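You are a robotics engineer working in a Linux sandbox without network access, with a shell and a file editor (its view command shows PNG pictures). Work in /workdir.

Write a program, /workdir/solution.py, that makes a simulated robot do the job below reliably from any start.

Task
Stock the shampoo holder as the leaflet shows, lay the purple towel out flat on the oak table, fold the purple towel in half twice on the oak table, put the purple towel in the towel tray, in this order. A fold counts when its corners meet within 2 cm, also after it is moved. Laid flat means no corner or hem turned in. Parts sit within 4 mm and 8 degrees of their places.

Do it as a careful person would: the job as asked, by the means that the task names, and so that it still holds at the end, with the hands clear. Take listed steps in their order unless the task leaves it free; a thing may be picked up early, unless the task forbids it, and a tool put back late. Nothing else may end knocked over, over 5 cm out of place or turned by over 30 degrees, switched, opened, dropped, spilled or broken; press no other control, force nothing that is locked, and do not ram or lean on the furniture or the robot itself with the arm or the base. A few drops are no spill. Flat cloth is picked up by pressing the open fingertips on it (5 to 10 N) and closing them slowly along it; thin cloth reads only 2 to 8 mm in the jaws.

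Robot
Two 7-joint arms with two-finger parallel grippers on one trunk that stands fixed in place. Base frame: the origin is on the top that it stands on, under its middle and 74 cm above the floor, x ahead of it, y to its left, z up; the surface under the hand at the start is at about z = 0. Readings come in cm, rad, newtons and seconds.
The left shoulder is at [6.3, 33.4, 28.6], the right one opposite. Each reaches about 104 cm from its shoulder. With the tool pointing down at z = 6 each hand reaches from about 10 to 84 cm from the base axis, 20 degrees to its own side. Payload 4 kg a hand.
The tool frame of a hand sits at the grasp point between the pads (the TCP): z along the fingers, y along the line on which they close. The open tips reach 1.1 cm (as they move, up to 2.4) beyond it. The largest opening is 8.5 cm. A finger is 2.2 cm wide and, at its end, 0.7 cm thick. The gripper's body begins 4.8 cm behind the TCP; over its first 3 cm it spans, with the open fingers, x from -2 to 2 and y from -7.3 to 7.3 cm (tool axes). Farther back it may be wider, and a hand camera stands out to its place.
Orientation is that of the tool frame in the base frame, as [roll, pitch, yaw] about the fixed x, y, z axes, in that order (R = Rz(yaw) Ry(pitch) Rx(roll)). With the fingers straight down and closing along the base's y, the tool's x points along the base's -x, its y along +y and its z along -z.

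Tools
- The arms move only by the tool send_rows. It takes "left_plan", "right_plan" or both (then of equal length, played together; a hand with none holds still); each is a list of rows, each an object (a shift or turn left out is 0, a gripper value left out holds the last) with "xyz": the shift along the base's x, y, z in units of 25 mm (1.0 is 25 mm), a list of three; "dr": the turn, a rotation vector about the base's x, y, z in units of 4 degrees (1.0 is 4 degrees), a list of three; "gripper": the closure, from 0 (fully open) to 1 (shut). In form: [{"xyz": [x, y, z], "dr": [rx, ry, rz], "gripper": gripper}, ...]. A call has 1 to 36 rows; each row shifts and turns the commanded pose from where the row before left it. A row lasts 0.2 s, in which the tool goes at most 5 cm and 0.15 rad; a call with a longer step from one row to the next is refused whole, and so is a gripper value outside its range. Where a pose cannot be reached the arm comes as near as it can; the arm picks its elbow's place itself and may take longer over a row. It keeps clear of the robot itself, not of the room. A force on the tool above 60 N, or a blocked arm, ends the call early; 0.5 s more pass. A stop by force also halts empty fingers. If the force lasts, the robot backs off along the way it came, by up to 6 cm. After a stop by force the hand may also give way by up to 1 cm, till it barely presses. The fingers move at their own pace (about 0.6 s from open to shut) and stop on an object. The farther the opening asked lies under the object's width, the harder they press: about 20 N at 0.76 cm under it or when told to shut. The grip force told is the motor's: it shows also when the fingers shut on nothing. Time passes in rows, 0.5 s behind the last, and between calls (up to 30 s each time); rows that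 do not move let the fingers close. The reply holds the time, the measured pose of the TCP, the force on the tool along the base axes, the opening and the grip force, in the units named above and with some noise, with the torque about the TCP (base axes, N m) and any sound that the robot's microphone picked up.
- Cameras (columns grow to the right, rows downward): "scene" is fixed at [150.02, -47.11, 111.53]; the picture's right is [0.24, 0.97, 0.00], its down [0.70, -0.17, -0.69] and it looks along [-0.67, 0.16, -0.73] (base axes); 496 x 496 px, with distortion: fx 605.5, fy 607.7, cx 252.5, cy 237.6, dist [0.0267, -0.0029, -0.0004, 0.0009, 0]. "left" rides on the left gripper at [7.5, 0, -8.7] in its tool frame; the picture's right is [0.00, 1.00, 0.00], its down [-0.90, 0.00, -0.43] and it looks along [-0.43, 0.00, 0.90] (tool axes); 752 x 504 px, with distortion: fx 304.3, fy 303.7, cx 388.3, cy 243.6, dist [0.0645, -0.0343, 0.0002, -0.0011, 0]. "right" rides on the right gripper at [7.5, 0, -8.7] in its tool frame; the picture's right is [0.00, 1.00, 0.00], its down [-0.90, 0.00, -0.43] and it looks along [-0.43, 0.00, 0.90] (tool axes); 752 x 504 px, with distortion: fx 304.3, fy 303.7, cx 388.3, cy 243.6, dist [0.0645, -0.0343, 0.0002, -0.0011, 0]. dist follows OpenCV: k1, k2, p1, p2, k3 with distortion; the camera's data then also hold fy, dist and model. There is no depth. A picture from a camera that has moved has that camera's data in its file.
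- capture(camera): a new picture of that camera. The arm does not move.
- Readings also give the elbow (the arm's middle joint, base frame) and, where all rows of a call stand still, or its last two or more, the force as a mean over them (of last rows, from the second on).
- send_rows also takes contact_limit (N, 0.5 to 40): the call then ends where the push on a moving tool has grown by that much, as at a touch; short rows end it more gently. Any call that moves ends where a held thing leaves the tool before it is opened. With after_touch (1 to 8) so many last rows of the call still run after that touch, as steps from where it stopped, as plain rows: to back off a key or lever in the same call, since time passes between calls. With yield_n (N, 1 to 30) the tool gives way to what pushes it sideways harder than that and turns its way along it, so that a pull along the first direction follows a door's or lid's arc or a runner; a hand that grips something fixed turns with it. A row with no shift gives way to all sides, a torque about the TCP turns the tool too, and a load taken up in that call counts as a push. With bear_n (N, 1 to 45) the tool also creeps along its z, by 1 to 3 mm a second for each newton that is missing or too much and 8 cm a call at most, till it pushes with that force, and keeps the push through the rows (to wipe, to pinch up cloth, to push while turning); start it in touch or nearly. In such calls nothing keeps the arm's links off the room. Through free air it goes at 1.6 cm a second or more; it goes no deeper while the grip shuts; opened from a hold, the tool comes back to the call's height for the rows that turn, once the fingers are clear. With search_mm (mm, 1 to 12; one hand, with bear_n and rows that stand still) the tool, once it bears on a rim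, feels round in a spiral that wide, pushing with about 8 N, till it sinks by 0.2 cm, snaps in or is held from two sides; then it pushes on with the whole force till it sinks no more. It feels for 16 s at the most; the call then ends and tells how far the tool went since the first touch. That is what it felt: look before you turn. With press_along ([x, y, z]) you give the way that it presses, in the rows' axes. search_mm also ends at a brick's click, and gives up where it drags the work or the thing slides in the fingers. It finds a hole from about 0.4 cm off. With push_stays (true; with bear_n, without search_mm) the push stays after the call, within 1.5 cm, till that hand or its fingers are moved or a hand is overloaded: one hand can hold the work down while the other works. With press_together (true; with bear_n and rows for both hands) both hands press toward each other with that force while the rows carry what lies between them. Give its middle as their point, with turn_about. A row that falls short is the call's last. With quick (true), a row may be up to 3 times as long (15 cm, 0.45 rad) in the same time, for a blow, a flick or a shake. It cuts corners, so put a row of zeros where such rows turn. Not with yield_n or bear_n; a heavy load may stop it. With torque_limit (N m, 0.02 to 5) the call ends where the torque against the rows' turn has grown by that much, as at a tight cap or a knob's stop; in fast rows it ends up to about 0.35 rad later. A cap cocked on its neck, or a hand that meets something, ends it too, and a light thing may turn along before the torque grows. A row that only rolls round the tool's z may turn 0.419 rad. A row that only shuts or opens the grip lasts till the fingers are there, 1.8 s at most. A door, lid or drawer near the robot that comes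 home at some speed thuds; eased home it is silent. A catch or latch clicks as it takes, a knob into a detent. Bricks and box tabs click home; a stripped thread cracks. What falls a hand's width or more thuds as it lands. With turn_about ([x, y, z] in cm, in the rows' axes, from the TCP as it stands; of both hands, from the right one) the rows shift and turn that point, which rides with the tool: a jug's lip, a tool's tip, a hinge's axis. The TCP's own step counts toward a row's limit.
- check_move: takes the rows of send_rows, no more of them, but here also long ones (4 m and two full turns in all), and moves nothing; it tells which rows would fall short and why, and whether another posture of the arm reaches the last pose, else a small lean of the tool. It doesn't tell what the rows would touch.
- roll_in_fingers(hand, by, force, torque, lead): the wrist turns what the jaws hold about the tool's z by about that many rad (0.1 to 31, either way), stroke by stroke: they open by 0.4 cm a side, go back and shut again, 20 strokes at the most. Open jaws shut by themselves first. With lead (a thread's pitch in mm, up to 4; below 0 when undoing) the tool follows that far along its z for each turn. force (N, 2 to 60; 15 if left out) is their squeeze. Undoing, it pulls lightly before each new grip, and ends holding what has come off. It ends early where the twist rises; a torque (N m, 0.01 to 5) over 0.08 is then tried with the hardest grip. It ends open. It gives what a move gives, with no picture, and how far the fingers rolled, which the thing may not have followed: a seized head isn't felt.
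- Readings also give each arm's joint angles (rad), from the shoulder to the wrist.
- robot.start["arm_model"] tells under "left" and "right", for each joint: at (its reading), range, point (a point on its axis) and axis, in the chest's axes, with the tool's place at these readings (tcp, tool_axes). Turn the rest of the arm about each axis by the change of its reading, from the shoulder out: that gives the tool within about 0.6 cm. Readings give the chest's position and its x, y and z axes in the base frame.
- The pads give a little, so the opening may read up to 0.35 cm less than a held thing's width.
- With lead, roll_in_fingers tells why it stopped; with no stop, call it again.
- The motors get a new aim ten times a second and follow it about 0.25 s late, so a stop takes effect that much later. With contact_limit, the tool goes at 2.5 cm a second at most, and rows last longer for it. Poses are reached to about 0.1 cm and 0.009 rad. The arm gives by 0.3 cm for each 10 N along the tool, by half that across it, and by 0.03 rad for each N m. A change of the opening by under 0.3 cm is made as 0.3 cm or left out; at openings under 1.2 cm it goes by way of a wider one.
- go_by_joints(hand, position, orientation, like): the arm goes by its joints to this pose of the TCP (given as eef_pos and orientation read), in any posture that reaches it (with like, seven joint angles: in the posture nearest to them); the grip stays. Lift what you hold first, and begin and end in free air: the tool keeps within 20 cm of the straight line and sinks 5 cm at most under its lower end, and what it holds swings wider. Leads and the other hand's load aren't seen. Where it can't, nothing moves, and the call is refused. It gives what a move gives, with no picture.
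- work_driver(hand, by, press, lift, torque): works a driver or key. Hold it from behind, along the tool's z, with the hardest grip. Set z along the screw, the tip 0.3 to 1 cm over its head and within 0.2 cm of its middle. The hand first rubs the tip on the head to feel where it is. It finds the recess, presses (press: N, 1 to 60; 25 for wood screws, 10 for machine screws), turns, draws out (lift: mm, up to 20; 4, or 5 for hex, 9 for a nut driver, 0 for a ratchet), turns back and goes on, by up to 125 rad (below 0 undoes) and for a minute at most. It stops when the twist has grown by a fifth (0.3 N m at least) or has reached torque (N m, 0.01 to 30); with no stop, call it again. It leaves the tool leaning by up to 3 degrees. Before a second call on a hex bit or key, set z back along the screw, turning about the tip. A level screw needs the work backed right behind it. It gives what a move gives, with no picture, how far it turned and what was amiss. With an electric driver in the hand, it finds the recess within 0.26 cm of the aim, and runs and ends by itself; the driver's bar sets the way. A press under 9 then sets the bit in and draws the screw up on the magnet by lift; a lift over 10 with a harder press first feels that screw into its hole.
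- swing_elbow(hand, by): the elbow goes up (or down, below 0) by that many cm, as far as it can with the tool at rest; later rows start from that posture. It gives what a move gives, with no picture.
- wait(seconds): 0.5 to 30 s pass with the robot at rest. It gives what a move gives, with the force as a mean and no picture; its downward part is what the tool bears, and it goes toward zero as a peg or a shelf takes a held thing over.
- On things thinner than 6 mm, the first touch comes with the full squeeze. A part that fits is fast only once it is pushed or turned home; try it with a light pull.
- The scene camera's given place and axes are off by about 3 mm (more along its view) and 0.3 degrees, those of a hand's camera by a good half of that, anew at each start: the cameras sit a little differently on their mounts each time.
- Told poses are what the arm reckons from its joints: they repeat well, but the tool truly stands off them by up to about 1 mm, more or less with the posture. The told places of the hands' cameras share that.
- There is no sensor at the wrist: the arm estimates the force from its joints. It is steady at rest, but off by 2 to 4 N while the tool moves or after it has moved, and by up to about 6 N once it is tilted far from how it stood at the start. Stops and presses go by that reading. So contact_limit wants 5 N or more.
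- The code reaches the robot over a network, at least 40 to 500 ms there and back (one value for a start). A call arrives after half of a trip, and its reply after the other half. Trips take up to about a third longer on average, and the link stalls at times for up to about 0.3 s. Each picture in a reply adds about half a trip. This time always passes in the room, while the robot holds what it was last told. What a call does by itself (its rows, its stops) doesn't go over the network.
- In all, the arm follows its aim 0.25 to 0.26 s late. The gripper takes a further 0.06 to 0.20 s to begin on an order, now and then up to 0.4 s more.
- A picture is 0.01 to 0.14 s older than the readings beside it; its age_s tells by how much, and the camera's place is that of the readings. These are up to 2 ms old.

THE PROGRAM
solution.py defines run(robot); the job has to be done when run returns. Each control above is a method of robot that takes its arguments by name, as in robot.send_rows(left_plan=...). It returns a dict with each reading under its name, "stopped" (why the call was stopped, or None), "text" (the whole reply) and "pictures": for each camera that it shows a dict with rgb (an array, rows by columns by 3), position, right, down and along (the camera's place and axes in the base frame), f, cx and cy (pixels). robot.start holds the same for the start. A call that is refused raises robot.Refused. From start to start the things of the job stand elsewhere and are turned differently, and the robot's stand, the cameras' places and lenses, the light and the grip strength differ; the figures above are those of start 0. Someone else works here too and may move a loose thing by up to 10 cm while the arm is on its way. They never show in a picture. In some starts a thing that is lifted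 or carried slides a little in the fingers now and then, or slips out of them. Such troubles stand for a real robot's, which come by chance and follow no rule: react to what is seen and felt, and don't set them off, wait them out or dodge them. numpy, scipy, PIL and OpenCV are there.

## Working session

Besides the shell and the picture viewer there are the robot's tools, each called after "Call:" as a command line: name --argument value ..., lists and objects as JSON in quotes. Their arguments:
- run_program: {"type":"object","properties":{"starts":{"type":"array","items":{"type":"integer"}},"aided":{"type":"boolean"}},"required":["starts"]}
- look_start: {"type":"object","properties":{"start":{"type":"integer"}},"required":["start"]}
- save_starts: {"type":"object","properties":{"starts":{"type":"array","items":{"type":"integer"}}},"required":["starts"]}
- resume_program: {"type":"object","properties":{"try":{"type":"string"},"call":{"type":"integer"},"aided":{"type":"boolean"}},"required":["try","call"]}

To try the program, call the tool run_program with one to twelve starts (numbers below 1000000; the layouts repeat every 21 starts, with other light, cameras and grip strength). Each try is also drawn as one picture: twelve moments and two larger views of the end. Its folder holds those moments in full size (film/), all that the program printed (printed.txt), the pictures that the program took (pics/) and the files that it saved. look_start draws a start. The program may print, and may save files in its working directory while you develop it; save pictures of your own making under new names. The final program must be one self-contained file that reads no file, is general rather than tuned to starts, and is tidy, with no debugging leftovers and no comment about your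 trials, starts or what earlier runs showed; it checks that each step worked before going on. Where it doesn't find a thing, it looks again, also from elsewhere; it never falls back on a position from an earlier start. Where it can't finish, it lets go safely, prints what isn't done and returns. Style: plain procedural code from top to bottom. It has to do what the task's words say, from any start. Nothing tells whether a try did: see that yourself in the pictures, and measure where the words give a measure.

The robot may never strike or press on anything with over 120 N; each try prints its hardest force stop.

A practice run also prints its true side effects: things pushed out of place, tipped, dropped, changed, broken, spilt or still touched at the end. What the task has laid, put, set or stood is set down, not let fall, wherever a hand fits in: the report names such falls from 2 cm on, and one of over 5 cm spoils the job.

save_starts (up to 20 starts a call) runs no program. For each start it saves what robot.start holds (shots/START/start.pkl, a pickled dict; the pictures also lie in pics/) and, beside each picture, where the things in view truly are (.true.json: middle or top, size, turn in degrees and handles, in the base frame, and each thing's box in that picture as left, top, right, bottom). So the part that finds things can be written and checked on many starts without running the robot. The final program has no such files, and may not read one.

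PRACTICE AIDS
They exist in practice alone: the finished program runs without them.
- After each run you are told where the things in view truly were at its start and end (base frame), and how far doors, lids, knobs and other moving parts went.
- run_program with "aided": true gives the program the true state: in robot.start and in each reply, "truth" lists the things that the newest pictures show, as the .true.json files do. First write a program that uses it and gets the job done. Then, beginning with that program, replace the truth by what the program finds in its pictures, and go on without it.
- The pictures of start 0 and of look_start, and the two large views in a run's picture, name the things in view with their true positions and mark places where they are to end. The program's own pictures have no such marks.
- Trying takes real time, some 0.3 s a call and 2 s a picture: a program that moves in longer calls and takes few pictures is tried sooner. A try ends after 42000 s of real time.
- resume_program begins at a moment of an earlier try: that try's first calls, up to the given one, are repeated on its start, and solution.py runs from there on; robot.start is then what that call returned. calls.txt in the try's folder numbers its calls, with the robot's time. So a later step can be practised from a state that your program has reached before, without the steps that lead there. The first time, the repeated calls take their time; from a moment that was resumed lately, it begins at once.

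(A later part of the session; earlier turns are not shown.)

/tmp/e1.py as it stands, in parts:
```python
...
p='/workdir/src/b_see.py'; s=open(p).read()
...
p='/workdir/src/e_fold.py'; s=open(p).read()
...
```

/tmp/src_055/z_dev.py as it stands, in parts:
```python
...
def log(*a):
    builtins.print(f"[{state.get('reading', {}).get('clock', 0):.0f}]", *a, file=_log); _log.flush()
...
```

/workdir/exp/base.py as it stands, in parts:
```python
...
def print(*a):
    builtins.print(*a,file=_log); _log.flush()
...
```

View /workdir/v/m.png

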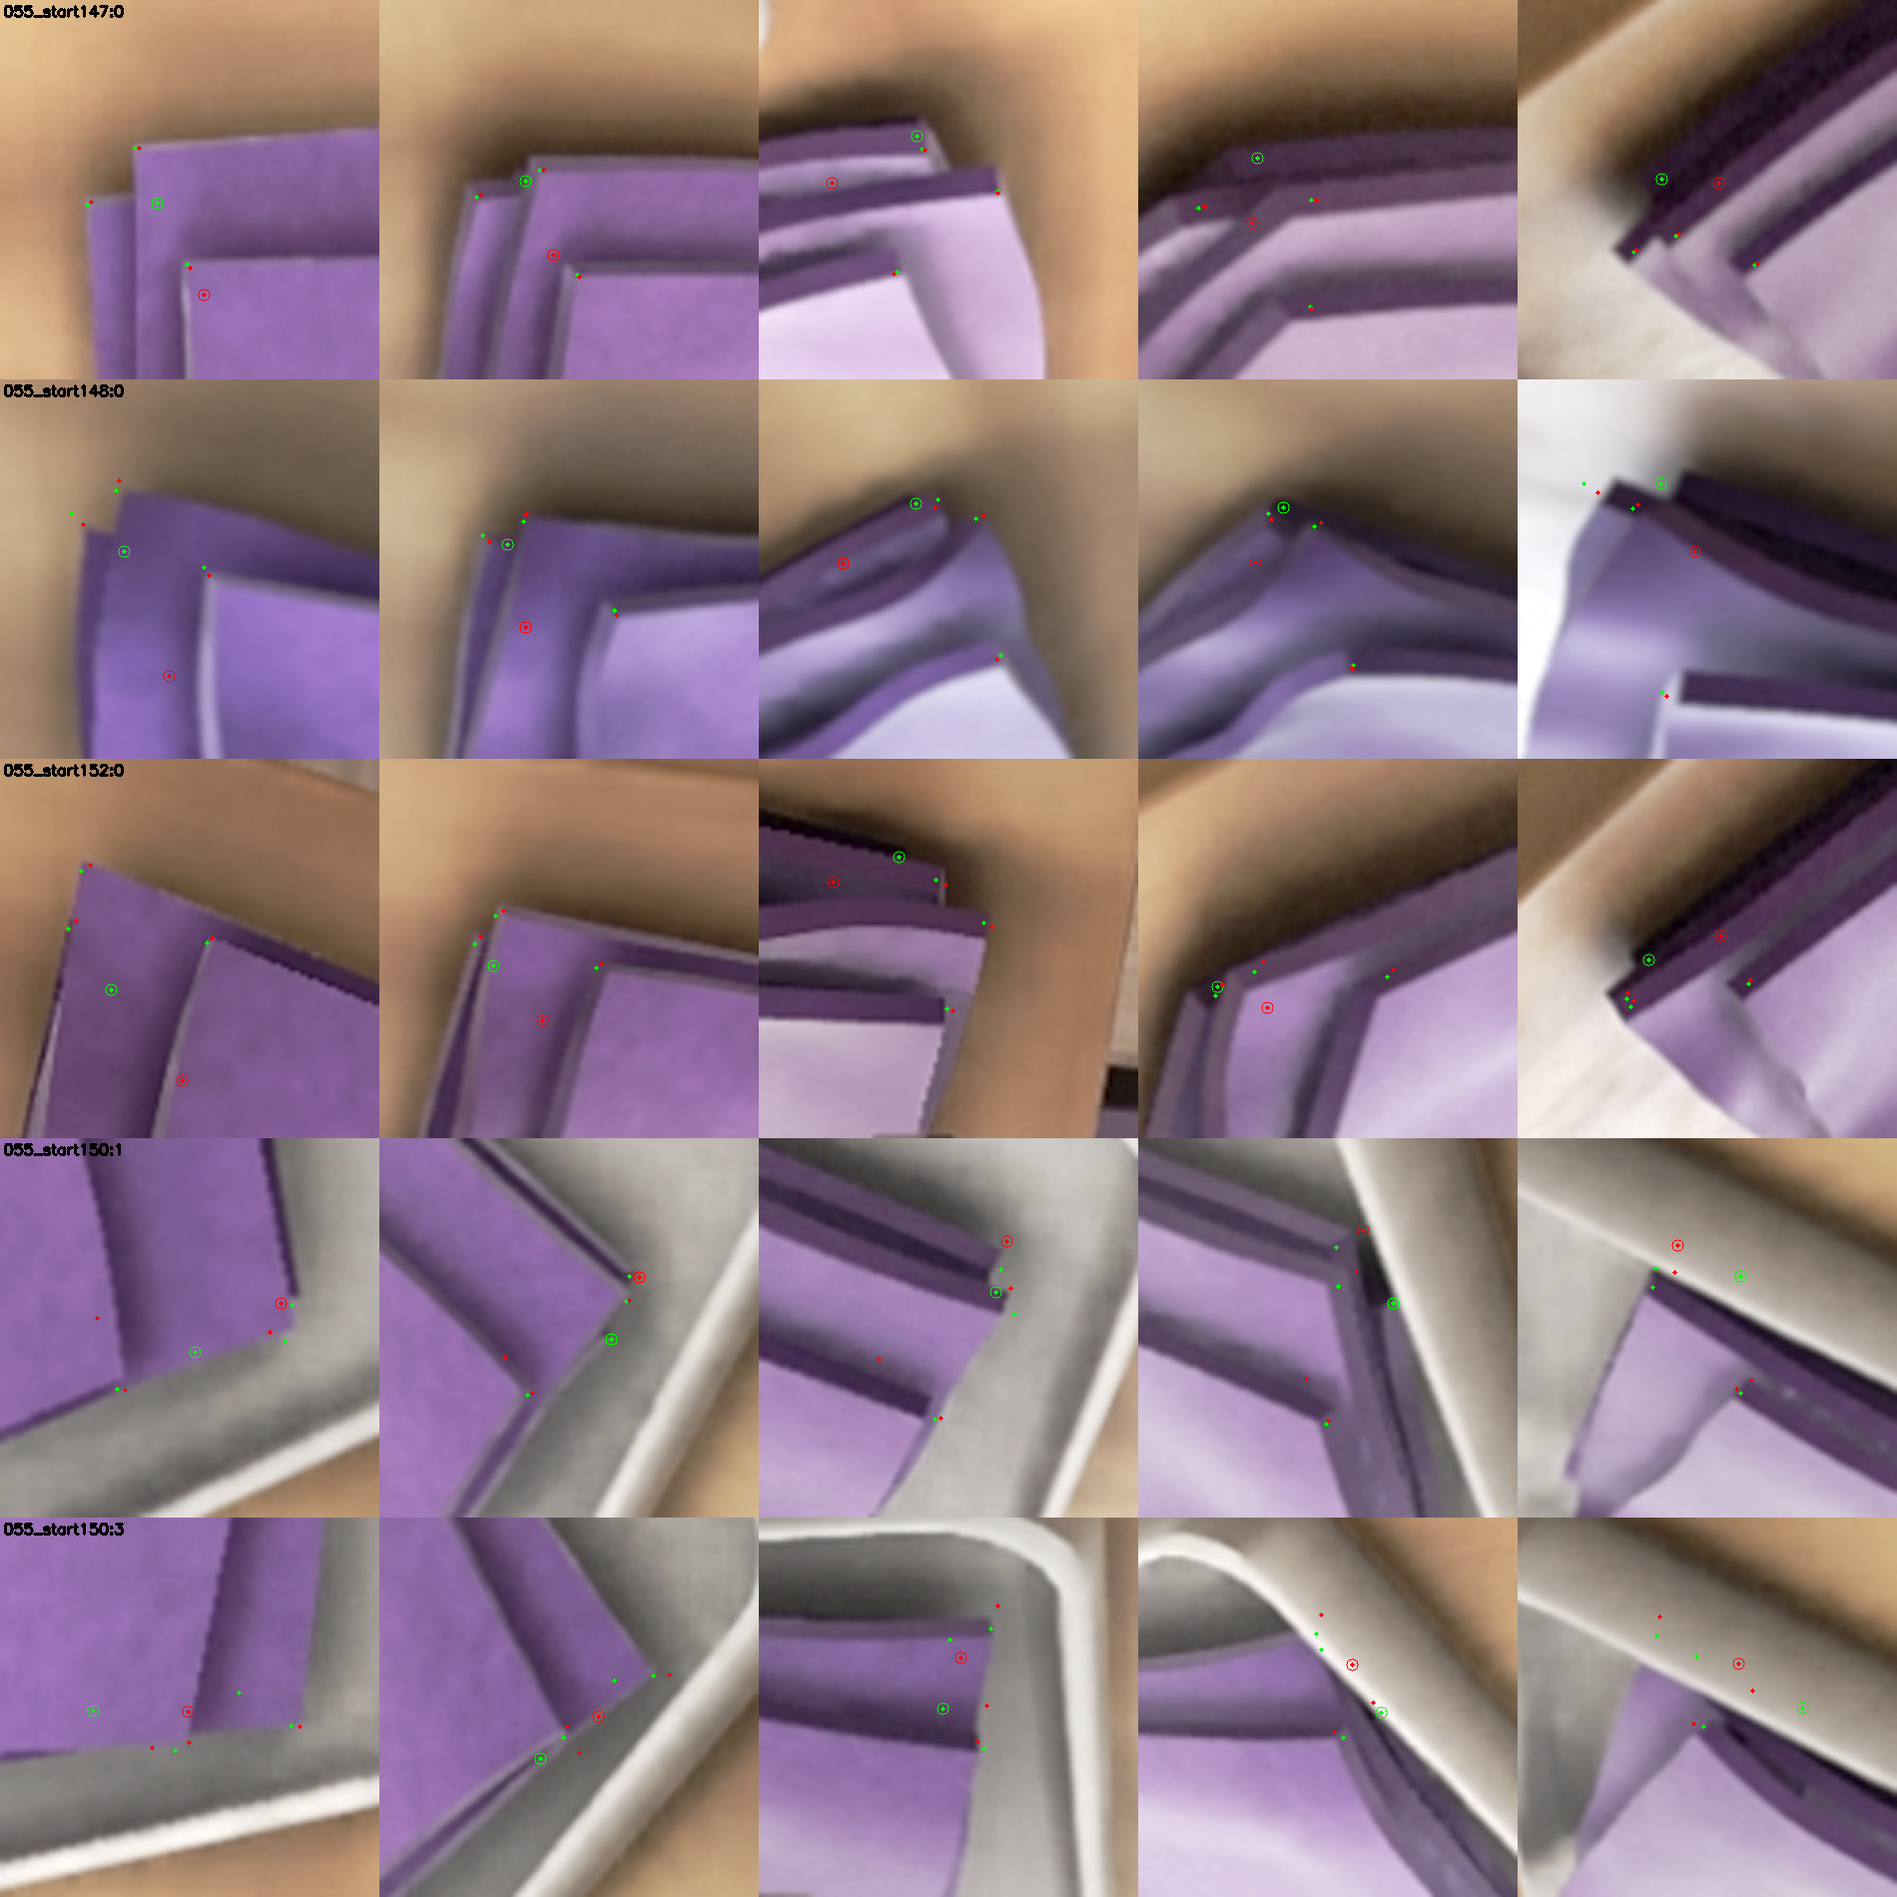

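```bash
cd /workdir && cat > fold.py <<'EOF'
import re,sys,glob,numpy as np
T=lambda l:np.array(eval(re.search(r'T (\[\[.*?\]\])',l)[1])); f=lambda x:' '.join(f'{a:5.1f}' for a in np.ravel(x)); R=[]
for d in sorted(sum((glob.glob(f'runs/{a}_*') for a in sys.argv[1:]),[])):
    L=open(d+'/log.txt').read().split('\n')
    for i,l in enumerate(L):
        if 'plan F1' not in l: continue
        seg=L[i:]; j=next((k for k,x in enumerate(seg) if 'STAGE' in x and 'STAGE 2' not in x),None)
        if j is None: continue
        seg=seg[:j+1]; tw=[x for x in seg if '] towel [' in x and ' T [[' in x]; pin=[x for x in seg if 'pinch' in x]; sh=[x.split()[4] for x in seg if 'shut' in x]
        if len(tw)<2 or len(pin)<3: continue
        C0=T([x for x in L[:i] if '] towel [' in x][-1]); C1=T(tw[0]); C2=T(tw[-1])
        w=[np.array(eval(re.findall(r'\[[-\d., ]+\]',p)[2])) for p in pin]; pl=eval(re.search(r'towel (\[.*?\])',tw[0])[1]); A=np.array([[np.cos(pl[2]),np.sin(pl[2])],[-np.sin(pl[2]),np.cos(pl[2])]]); A[0]*=np.sign(A[0]@w[-1]); A[1]*=np.sign(A[1]@w[0])
        P=C0[:,:2]@A.T; P-=P.mean(0); o=[int(np.argmax(P@s)) for s in ((1,1),(1,-1),(-1,-1),(-1,1))]
        a=(C1[o[1],:2]-C1[o[0],:2])@A.T; b=(C1[o[2],:2]-C1[o[3],:2])@A.T; D=(C2[o,:2]-C2[o[0],:2])@A.T; sp=np.linalg.norm(D[:,None]-D,axis=-1).max()
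        print(d[5:8],d[-3:],l.split()[0][1:-1].rjust(4),l.split()[-1].rjust(4),'F1 goal',f(a),'far',f(b),'z',f(C1[o,2]),'| F2',pin[-1].split()[2][0],f'{sp:.1f}','2-1',f(D[1]),'3-4',f(D[2]-D[3]),'3-2',f(D[2]-D[1]),'z',f(C2[o[2:],2]),*sh)
        if sp<3 and C2[:,2].max()<3.5 and C2[o[3],2]>C2[o[2],2]>C2[o[1],2]: R.append(np.r_[a,b,D[1],D[2]-D[3],D[2]-D[1],sp])
R=np.array(R); print(len(R),'mean',f(R.mean(0)*10),'\n   std',f(R.std(0)*10))
EOF
python3 fold.py 055
```

```text
055 147  533  4.0 F1 goal   1.1  -0.0 far   0.7   1.8 z   1.1   1.9   0.3   0.3 | F2 r 1.6 2-1   1.0   0.0 3-4   0.7   1.4 3-2  -0.7   0.7 z   1.8   2.3 0.33 0.47 1.35
055 147  784  3.9 F1 goal   0.5  -0.0 far   1.5   0.7 z   1.0   2.4   1.9   0.4 | F2 r 1.3 2-1   0.6   0.4 3-4   1.0   0.5 3-2  -0.2   0.5 z   1.5   2.1 0.65 0.47 0.72
055 147 1126  3.5 F1 goal   0.8  -0.5 far   1.2   1.6 z   0.9   2.1   1.7   0.3 | F2 r 1.5 2-1   0.8  -0.2 3-4   0.9   1.2 3-2  -0.2   0.4 z   1.6   2.2 0.45 0.45 0.75
055 148  511  4.5 F1 goal   0.6   0.2 far   1.6   0.5 z   0.3   1.0   1.7   0.3 | F2 l 1.5 2-1   0.6   0.3 3-4   1.0   0.6 3-2  -0.5   0.4 z   1.1   2.9 0.72 0.32 0.76
055 148  894  4.5 F1 goal   0.9  -0.8 far   1.9   0.2 z   0.3   0.7   1.1   0.3 | F2 l 1.3 2-1   1.0  -0.9 3-4   1.0   0.3 3-2  -0.2   0.8 z   1.2   2.3 0.4 0.36 0.79
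055 149  585  6.6 F1 goal   1.2  -0.6 far   1.2   0.9 z   0.3   1.8   0.8   0.3 | F2 l 2.2 2-1   1.1  -0.2 3-4   1.5   1.5 3-2  -0.3   0.3 z   2.0   3.0 0.46 0.27 0.76
055 149 1196  9.8 F1 goal   0.3  -0.5 far   0.7   0.0 z   0.3   1.5   1.1   0.3 | F2 l 1.5 2-1   0.3  -0.3 3-4   1.2  -0.7 3-2  -0.1  -0.2 z   1.5   2.5 0.3 0.42 0.95
055 150  431  9.5 F1 goal   0.7  -0.8 far   1.3   0.5 z   0.5   2.5   2.5   0.5 | F2 l 1.6 2-1   0.7  -0.3 3-4   1.2   1.1 3-2   0.3   0.4 z   1.3   2.2 0.53 0.6 0.75
055 151  447  4.1 F1 goal   0.6  -0.2 far   0.9  -0.8 z   0.9   1.9   2.3   0.3 | F2 r 1.4 2-1   0.6   0.0 3-4   1.4  -0.2 3-2   0.1   0.2 z   1.4   2.0 0.56 0.43 0.71
055 152  419  3.1 F1 goal   0.7   0.3 far   0.9   0.5 z   0.8   1.9   1.6   0.6 | F2 r 1.6 2-1   0.6   0.6 3-4   1.5   0.2 3-2  -0.1   0.7 z   1.4   2.1 0.36 0.64 1.4
055 152  710  3.3 F1 goal   0.7   0.3 far   1.4  -0.1 z   1.0   1.8   2.2   0.3 | F2 r 1.7 2-1   0.7   0.3 3-4   1.3   0.1 3-2  -0.3   0.7 z   1.3   2.0 0.64 0.43 0.71
055 152 1100  3.5 F1 goal   0.9  -0.2 far   1.1   1.3 z   0.3   2.1   2.0   0.5 | F2 r 1.6 2-1   0.8   0.2 3-4   1.2   1.1 3-2   0.2   0.4 z   1.4   2.2 0.6 0.64 0.8
055 153  418  5.2 F1 goal   1.0  -1.5 far   2.4   0.5 z   1.5   1.1   1.5   0.5 | F2 l 2.6 2-1   1.0  -1.7 3-4  -0.5   0.6 3-2  -1.3   2.2 z   1.8   2.2 0.63 0.33 0.72
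055 153  976  5.2 F1 goal   1.1  -0.1 far   1.6   2.0 z   0.3   0.8   1.4   0.3 | F2 l 1.9 2-1   1.2  -0.2 3-4   1.0   1.6 3-2   0.5   0.4 z   1.3   2.5 0.6 0.39 0.72
055 154  656 11.1 F1 goal   1.3  -0.9 far   1.8   0.3 z   0.3   1.9   1.3   0.3 | F2 l 7.4 2-1   1.3  -0.6 3-4  -7.4   0.3 3-2  -6.7  -2.6 z   1.4   3.6 0.31 0.44 0.85
055 154 1096 13.7 F1 goal   1.3  -0.5 far   1.9   1.0 z   0.3   2.0   2.3   0.3 | F2 l 2.9 2-1   1.3  -0.2 3-4  -1.3   1.9 3-2  -1.9   2.2 z   1.7   2.6 0.41 0.44 1.16
055 155  699  4.4 F1 goal   1.0  -0.3 far   1.0   1.6 z   0.9   1.4   1.8   0.6 | F2 l 2.0 2-1   0.9  -0.3 3-4   1.2   1.6 3-2   0.4   0.3 z   1.3   2.6 0.45 0.45 0.75
055 156  468  6.2 F1 goal   1.0   2.1 far   1.9   3.4 z   0.3   0.4   0.4   1.1 | F2 l 4.2 2-1   1.1   2.3 3-4   1.0   4.0 3-2  -0.8   0.2 z   1.6   2.5 0.44 0.4 1.32
055 156 1304  6.1 F1 goal   0.9  -0.8 far   1.3   0.7 z   0.3   1.2   1.0   0.4 | F2 l 1.3 2-1   1.0  -0.8 3-4   0.4   0.6 3-2   0.2   1.3 z   0.8   1.9 0.28 0.32 0.76
055 161  438 12.2 F1 goal   0.7  -0.2 far   0.5   1.7 z   0.3   1.8   0.6   0.3 | F2 l 3.9 2-1   0.5  -0.2 3-4   2.3   2.7 3-2  -1.5   1.7 z   4.7   5.4 0.27 0.48 0.82
055 161  792 12.0 F1 goal   0.8  -0.2 far   2.0   2.7 z   0.3   2.0   0.3   0.4 | F2 l 2.7 2-1   0.7  -0.3 3-4  -0.4   2.4 3-2  -2.6   0.8 z   3.6   5.7 0.61 0.65 0.75
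055 163  484 10.1 F1 goal   0.4  -0.3 far   1.2   0.3 z   0.9   2.5   2.1   0.3 | F2 l 1.0 2-1   0.4   0.1 3-4   0.9   0.3 3-2   0.0   0.4 z   1.5   2.3 0.4 0.48 0.76
055 163 1131  9.7 F1 goal   0.9  -0.3 far   1.1   0.0 z   0.3   1.8   2.5   0.3 | F2 l 1.0 2-1   0.8  -0.2 3-4   0.9   0.3 3-2   0.0   0.1 z   1.4   2.2 0.4 0.44 0.71
19 mean   8.2  -3.5  13.0   7.1   8.2  -1.7   8.7   7.5  -2.2   6.5  16.6 
   std   2.6   4.3   4.3   7.1   2.6   5.1   6.8   6.8   5.7   6.2   4.8
```

```bash
cd /workdir && cat > fold1.py <<'EOF'
import re,sys,glob,numpy as np
T=lambda l:np.array(eval(re.search(r'T (\[\[.*?\]\])',l)[1])); f=lambda x:' '.join(f'{a:5.1f}' for a in np.ravel(x)); R=[]
for d in sorted(sum((glob.glob(f'runs/{a}_*') for a in sys.argv[1:]),[])):
    L=open(d+'/log.txt').read().split('\n')
    for i,l in enumerate(L):
        if 'plan F1' not in l: continue
        seg=L[i:]; j=next((k for k,x in enumerate(seg) if 'STAGE' in x and 'STAGE 2' not in x),None)
        if j is None: continue
        seg=seg[:j+1]; tw=[x for x in seg if '] towel [' in x and ' T [[' in x]; pin=[x for x in seg if 'pinch' in x]; sh=[float(x.split()[4]) for x in seg if 'shut' in x]
        if len(tw)<2 or len(pin)<3: continue
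        C0=T([x for x in L[:i] if '] towel [' in x][-1]); C1=T(tw[0]); CL=T([x for x in seg if 'laid' in x][0])
        e=[np.array(eval(re.findall(r'\[[-\d., ]+\]',p)[1])) for p in pin]; w=[np.array(eval(re.findall(r'\[[-\d., ]+\]',p)[2])) for p in pin]; pl=eval(re.search(r'towel (\[.*?\])',tw[0])[1]); A=np.array([[np.cos(pl[2]),np.sin(pl[2])],[-np.sin(pl[2]),np.cos(pl[2])]]); A[0]*=np.sign(A[0]@w[-1]); A[1]*=np.sign(A[1]@w[0])
        P=C0[:,:2]@A.T; P-=P.mean(0); o=[int(np.argmax(P@s)) for s in ((1,1),(1,-1),(-1,-1),(-1,1))]
        for nm,top,bot in (('goal',o[1],o[0]),('far ',o[2],o[3])):
            k=int(np.argmin([np.linalg.norm(x-C0[top,:2]) for x in e[:2]])); p=pin[k].split(); shift=float(p[-2]); 
            g=A@(e[k]+shift*w[k]-C0[top,:2])
            R.append((nm,A[1]@(C1[top,:2]-C1[bot,:2]),f"{d[-3:]} {l.split()[0][1:-1]:>4} {nm} {p[2][0]}{k} tilt {p[-4]:>5} read {sh[k]:.2f} edge {f(g)} z0 {f(C0[[top,bot],2])} | laid {f(A@(CL[top,:2]-C0[bot,:2]))} z {CL[top,2]} | top {f(A@(C1[top,:2]-C0[bot,:2]))} bottom {f(A@(C1[bot,:2]-C0[bot,:2]))} z {f(C1[[top,bot],2])} gap {f(A@(C1[top,:2]-C1[bot,:2]))}"))
for r in sorted(R): print(r[2])
EOF
python3 fold1.py 055
```

```text
151  447 far  r0 tilt  -0.0 read 0.56 edge   1.6  -0.4 z0   0.3   0.9 | laid   1.1  -3.0 z 1.0 | top   0.7  -0.9 bottom  -0.2  -0.1 z   2.3   0.3 gap   0.9  -0.8
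152  710 far  r0 tilt  -0.0 read 0.64 edge   1.7   0.0 z0   0.7   0.3 | laid   1.5  -3.0 z 1.4 | top   1.1  -1.0 bottom  -0.4  -0.9 z   2.2   0.3 gap   1.4  -0.1
163 1131 far  r0 tilt  -0.4 read 0.40 edge   1.7  -0.1 z0   0.3   0.4 | laid   1.0  -3.0 z 1.3 | top   1.1   0.2 bottom   0.0   0.1 z   2.5   0.3 gap   1.1   0.0
149 1196 far  l0 tilt  -0.2 read 0.30 edge   2.0  -0.2 z0   1.0   0.3 | laid   0.4  -3.1 z 2.8 | top   1.0  -1.4 bottom   0.3  -1.4 z   1.1   0.3 gap   0.7   0.0
148  894 far  r1 tilt  -0.0 read 0.36 edge   1.7  -0.3 z0   0.7   0.3 | laid   2.1  -3.1 z 2.9 | top   2.5  -0.6 bottom   0.6  -0.8 z   1.1   0.3 gap   1.9   0.2
163  484 far  r0 tilt  -0.4 read 0.40 edge   1.8  -0.2 z0   0.3   0.3 | laid   0.9  -3.3 z 1.2 | top   1.1   0.1 bottom  -0.1  -0.2 z   2.1   0.3 gap   1.2   0.3
154  656 far  r0 tilt  -0.4 read 0.31 edge   1.5  -0.6 z0   1.5   0.3 | laid   1.3  -3.1 z 3.0 | top   1.3  -0.9 bottom  -0.5  -1.2 z   1.3   0.3 gap   1.8   0.3
150  431 far  r0 tilt  -0.4 read 0.53 edge   1.8  -0.2 z0   0.3   1.1 | laid   1.1  -3.4 z 1.3 | top   1.0   0.1 bottom  -0.3  -0.4 z   2.5   0.5 gap   1.3   0.5
153  418 far  r1 tilt  -0.0 read 0.33 edge   2.1  -0.5 z0   0.4   0.5 | laid   2.3  -3.2 z 2.7 | top   2.4  -1.0 bottom  -0.0  -1.5 z   1.5   0.5 gap   2.4   0.5
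148  511 far  r1 tilt  -0.0 read 0.32 edge   1.9  -0.1 z0   0.3   0.3 | laid   2.9  -3.2 z 2.4 | top   1.9   0.2 bottom   0.3  -0.3 z   1.7   0.3 gap   1.6   0.5
152  419 far  r0 tilt  -0.0 read 0.36 edge   0.9  -0.4 z0   0.3   1.5 | laid   0.7  -2.4 z 2.4 | top   0.7   0.6 bottom  -0.2   0.1 z   1.6   0.6 gap   0.9   0.5
156 1304 far  r1 tilt  -0.0 read 0.32 edge   1.8  -0.3 z0   1.4   0.3 | laid   1.3  -2.7 z 2.9 | top   1.5  -0.9 bottom   0.2  -1.6 z   1.0   0.4 gap   1.3   0.7
147  784 far  r0 tilt  -0.0 read 0.65 edge   1.9   0.0 z0   0.3   1.0 | laid   1.3  -2.9 z 1.3 | top   1.3   0.7 bottom  -0.1  -0.0 z   1.9   0.4 gap   1.5   0.7
149  585 far  r1 tilt  -0.0 read 0.27 edge   1.8  -0.1 z0   0.9   0.3 | laid   2.1  -3.1 z 3.5 | top   1.6  -0.9 bottom   0.5  -1.9 z   0.8   0.3 gap   1.2   0.9
154 1096 far  r0 tilt  -0.4 read 0.41 edge   1.1  -0.3 z0   0.3   0.3 | laid   1.7  -3.3 z 1.3 | top   1.5   0.3 bottom  -0.4  -0.8 z   2.3   0.3 gap   1.9   1.0
152 1100 far  r0 tilt  -0.0 read 0.60 edge   1.7  -0.0 z0   0.3   0.9 | laid   1.0  -3.0 z 1.3 | top   1.1   0.4 bottom  -0.1  -0.9 z   2.0   0.5 gap   1.1   1.3
155  699 far  r0 tilt  -0.0 read 0.45 edge   2.0   0.1 z0   0.3   0.8 | laid   1.1  -3.0 z 1.4 | top   1.2   0.6 bottom   0.2  -1.0 z   1.8   0.6 gap   1.0   1.6
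147 1126 far  r0 tilt  -0.0 read 0.45 edge   2.1   0.1 z0   0.4   0.8 | laid   1.1  -3.0 z 1.5 | top   1.1   0.9 bottom  -0.1  -0.8 z   1.7   0.3 gap   1.2   1.6
161  438 far  r0 tilt  -0.4 read 0.27 edge   1.6  -0.2 z0   1.5   0.3 | laid   1.5  -3.1 z 2.9 | top   1.1  -0.0 bottom   0.5  -1.8 z   0.6   0.3 gap   0.5   1.7
147  533 far  r0 tilt  -0.0 read 0.33 edge   1.8  -0.1 z0   0.7   0.4 | laid   1.8  -2.9 z 3.5 | top   1.1   0.5 bottom   0.4  -1.3 z   0.3   0.3 gap   0.7   1.8
153  976 far  r1 tilt  -0.0 read 0.39 edge   1.6   0.1 z0   1.3   0.3 | laid   1.5  -3.0 z 1.8 | top   1.6   0.8 bottom  -0.1  -1.2 z   1.4   0.3 gap   1.6   2.0
161  792 far  r0 tilt  -0.4 read 0.61 edge   1.5  -0.0 z0   0.6   0.3 | laid   1.7  -3.0 z 2.7 | top   2.1   3.2 bottom   0.1   0.5 z   0.3   0.4 gap   2.0   2.7
156  468 far  r1 tilt  -0.0 read 0.40 edge   1.8  -0.2 z0   1.3   1.2 | laid   1.8  -2.6 z 3.5 | top   3.5   3.4 bottom   1.6  -0.1 z   0.4   1.1 gap   1.9   3.4
153  418 goal l0 tilt  -0.2 read 0.63 edge  -1.7  -0.1 z0   0.3   1.6 | laid   1.0  -3.3 z 1.7 | top   1.3  -0.3 bottom   0.3   1.2 z   1.1   1.5 gap   1.0  -1.5
154  656 goal l1 tilt  -0.0 read 0.44 edge  -2.1   0.0 z0   0.3   0.3 | laid   1.3  -3.3 z 1.4 | top   1.2  -0.4 bottom  -0.0   0.5 z   1.9   0.3 gap   1.3  -0.9
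150  431 goal l1 tilt  -0.0 read 0.60 edge  -1.6  -0.0 z0   0.3   0.4 | laid   0.8  -3.4 z 1.5 | top   0.6  -0.5 bottom  -0.1   0.3 z   2.5   0.5 gap   0.7  -0.8
156 1304 goal l0 tilt  -0.2 read 0.28 edge  -1.6  -0.3 z0   1.5   0.3 | laid   0.6  -2.9 z 3.6 | top   1.2  -0.9 bottom   0.3  -0.1 z   1.2   0.3 gap   0.9  -0.8
148  894 goal l0 tilt  -0.2 read 0.40 edge  -2.0   0.3 z0   0.6   0.3 | laid   0.7  -3.1 z 2.6 | top   1.4  -1.2 bottom   0.5  -0.4 z   0.7   0.3 gap   0.9  -0.8
149  585 goal l0 tilt  -0.2 read 0.46 edge  -1.8   0.2 z0   0.5   0.3 | laid   1.0  -3.1 z 2.2 | top   1.3   0.3 bottom   0.1   0.8 z   1.8   0.3 gap   1.2  -0.6
149 1196 goal r1 tilt  -0.0 read 0.42 edge  -1.7   0.0 z0   0.9   0.3 | laid   0.4  -3.2 z 1.8 | top   0.3   0.7 bottom   0.0   1.2 z   1.5   0.3 gap   0.3  -0.5
147 1126 goal l1 tilt  -0.0 read 0.45 edge  -1.7   0.0 z0   0.3   1.1 | laid   0.8  -3.2 z 1.3 | top   0.9  -0.4 bottom   0.1   0.1 z   2.1   0.9 gap   0.8  -0.5
154 1096 goal l1 tilt  -0.0 read 0.44 edge  -1.7  -0.2 z0   0.3   0.3 | laid   0.9  -3.2 z 1.1 | top   0.9  -0.5 bottom  -0.4  -0.1 z   2.0   0.3 gap   1.3  -0.5
163  484 goal l1 tilt  -0.0 read 0.48 edge  -1.5  -0.3 z0   0.7   1.1 | laid   0.4  -2.9 z 1.2 | top   0.5  -0.5 bottom   0.1  -0.2 z   2.5   0.9 gap   0.4  -0.3
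155  699 goal l1 tilt  -0.2 read 0.45 edge  -1.4   0.0 z0   0.3   1.4 | laid   1.5  -3.1 z 1.4 | top   1.1  -0.3 bottom   0.1   0.0 z   1.4   0.9 gap   1.0  -0.3
163 1131 goal l1 tilt  -0.0 read 0.44 edge  -1.6  -0.2 z0   0.3   0.3 | laid   1.1  -3.2 z 1.2 | top   1.2  -0.8 bottom   0.3  -0.6 z   1.8   0.3 gap   0.9  -0.3
151  447 goal l1 tilt  -0.0 read 0.43 edge  -1.6  -0.1 z0   0.4   1.0 | laid   0.6  -2.9 z 1.5 | top   0.6  -0.0 bottom  -0.1   0.2 z   1.9   0.9 gap   0.6  -0.2
161  792 goal l1 tilt  -0.0 read 0.65 edge  -1.4  -0.1 z0   0.4   0.3 | laid   0.9  -3.0 z 1.4 | top   0.8  -0.5 bottom  -0.0  -0.3 z   2.0   0.3 gap   0.8  -0.2
161  438 goal l1 tilt  -0.0 read 0.48 edge  -1.8  -0.2 z0   0.6   0.3 | laid   0.5  -3.0 z 1.5 | top   0.6  -0.1 bottom  -0.1   0.2 z   1.8   0.3 gap   0.7  -0.2
152 1100 goal l1 tilt  -0.0 read 0.64 edge  -1.6  -0.2 z0   0.3   0.3 | laid   1.1  -2.7 z 1.1 | top   1.1  -0.5 bottom   0.2  -0.3 z   2.1   0.3 gap   0.9  -0.2
153  976 goal l0 tilt  -0.2 read 0.60 edge  -1.6  -0.1 z0   0.3   0.3 | laid   1.5  -3.2 z 1.6 | top   1.1   0.0 bottom  -0.0   0.1 z   0.8   0.3 gap   1.1  -0.1
147  784 goal l1 tilt  -0.0 read 0.47 edge  -1.8   0.0 z0   0.3   1.3 | laid   0.7  -2.8 z 1.3 | top   0.6  -0.1 bottom   0.1  -0.1 z   2.4   1.0 gap   0.5  -0.0
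147  533 goal l1 tilt  -0.0 read 0.47 edge  -1.7   0.3 z0   0.3   1.4 | laid   1.2  -2.8 z 1.3 | top   1.1   0.2 bottom   0.1   0.2 z   1.9   1.1 gap   1.1  -0.0
148  511 goal l0 tilt  -0.2 read 0.72 edge  -1.7   0.1 z0   0.6   0.3 | laid   0.5  -3.4 z 4.0 | top   0.3   0.2 bottom  -0.3  -0.0 z   1.0   0.3 gap   0.6   0.2
152  710 goal l1 tilt  -0.0 read 0.43 edge  -1.9  -0.0 z0   0.3   1.5 | laid   0.9  -2.2 z 1.1 | top   0.9   0.1 bottom   0.2  -0.1 z   1.8   1.0 gap   0.7   0.3
152  419 goal l1 tilt  -0.0 read 0.64 edge  -1.6  -0.1 z0   0.8   1.3 | laid   1.0  -2.5 z 1.4 | top   0.9   0.0 bottom   0.2  -0.2 z   1.9   0.8 gap   0.7   0.3
156  468 goal l0 tilt  -0.2 read 0.44 edge  -1.7   0.1 z0   1.0   0.3 | laid   1.3  -3.0 z 3.1 | top   1.3   3.3 bottom   0.4   1.2 z   0.4   0.3 gap   1.0   2.1
```

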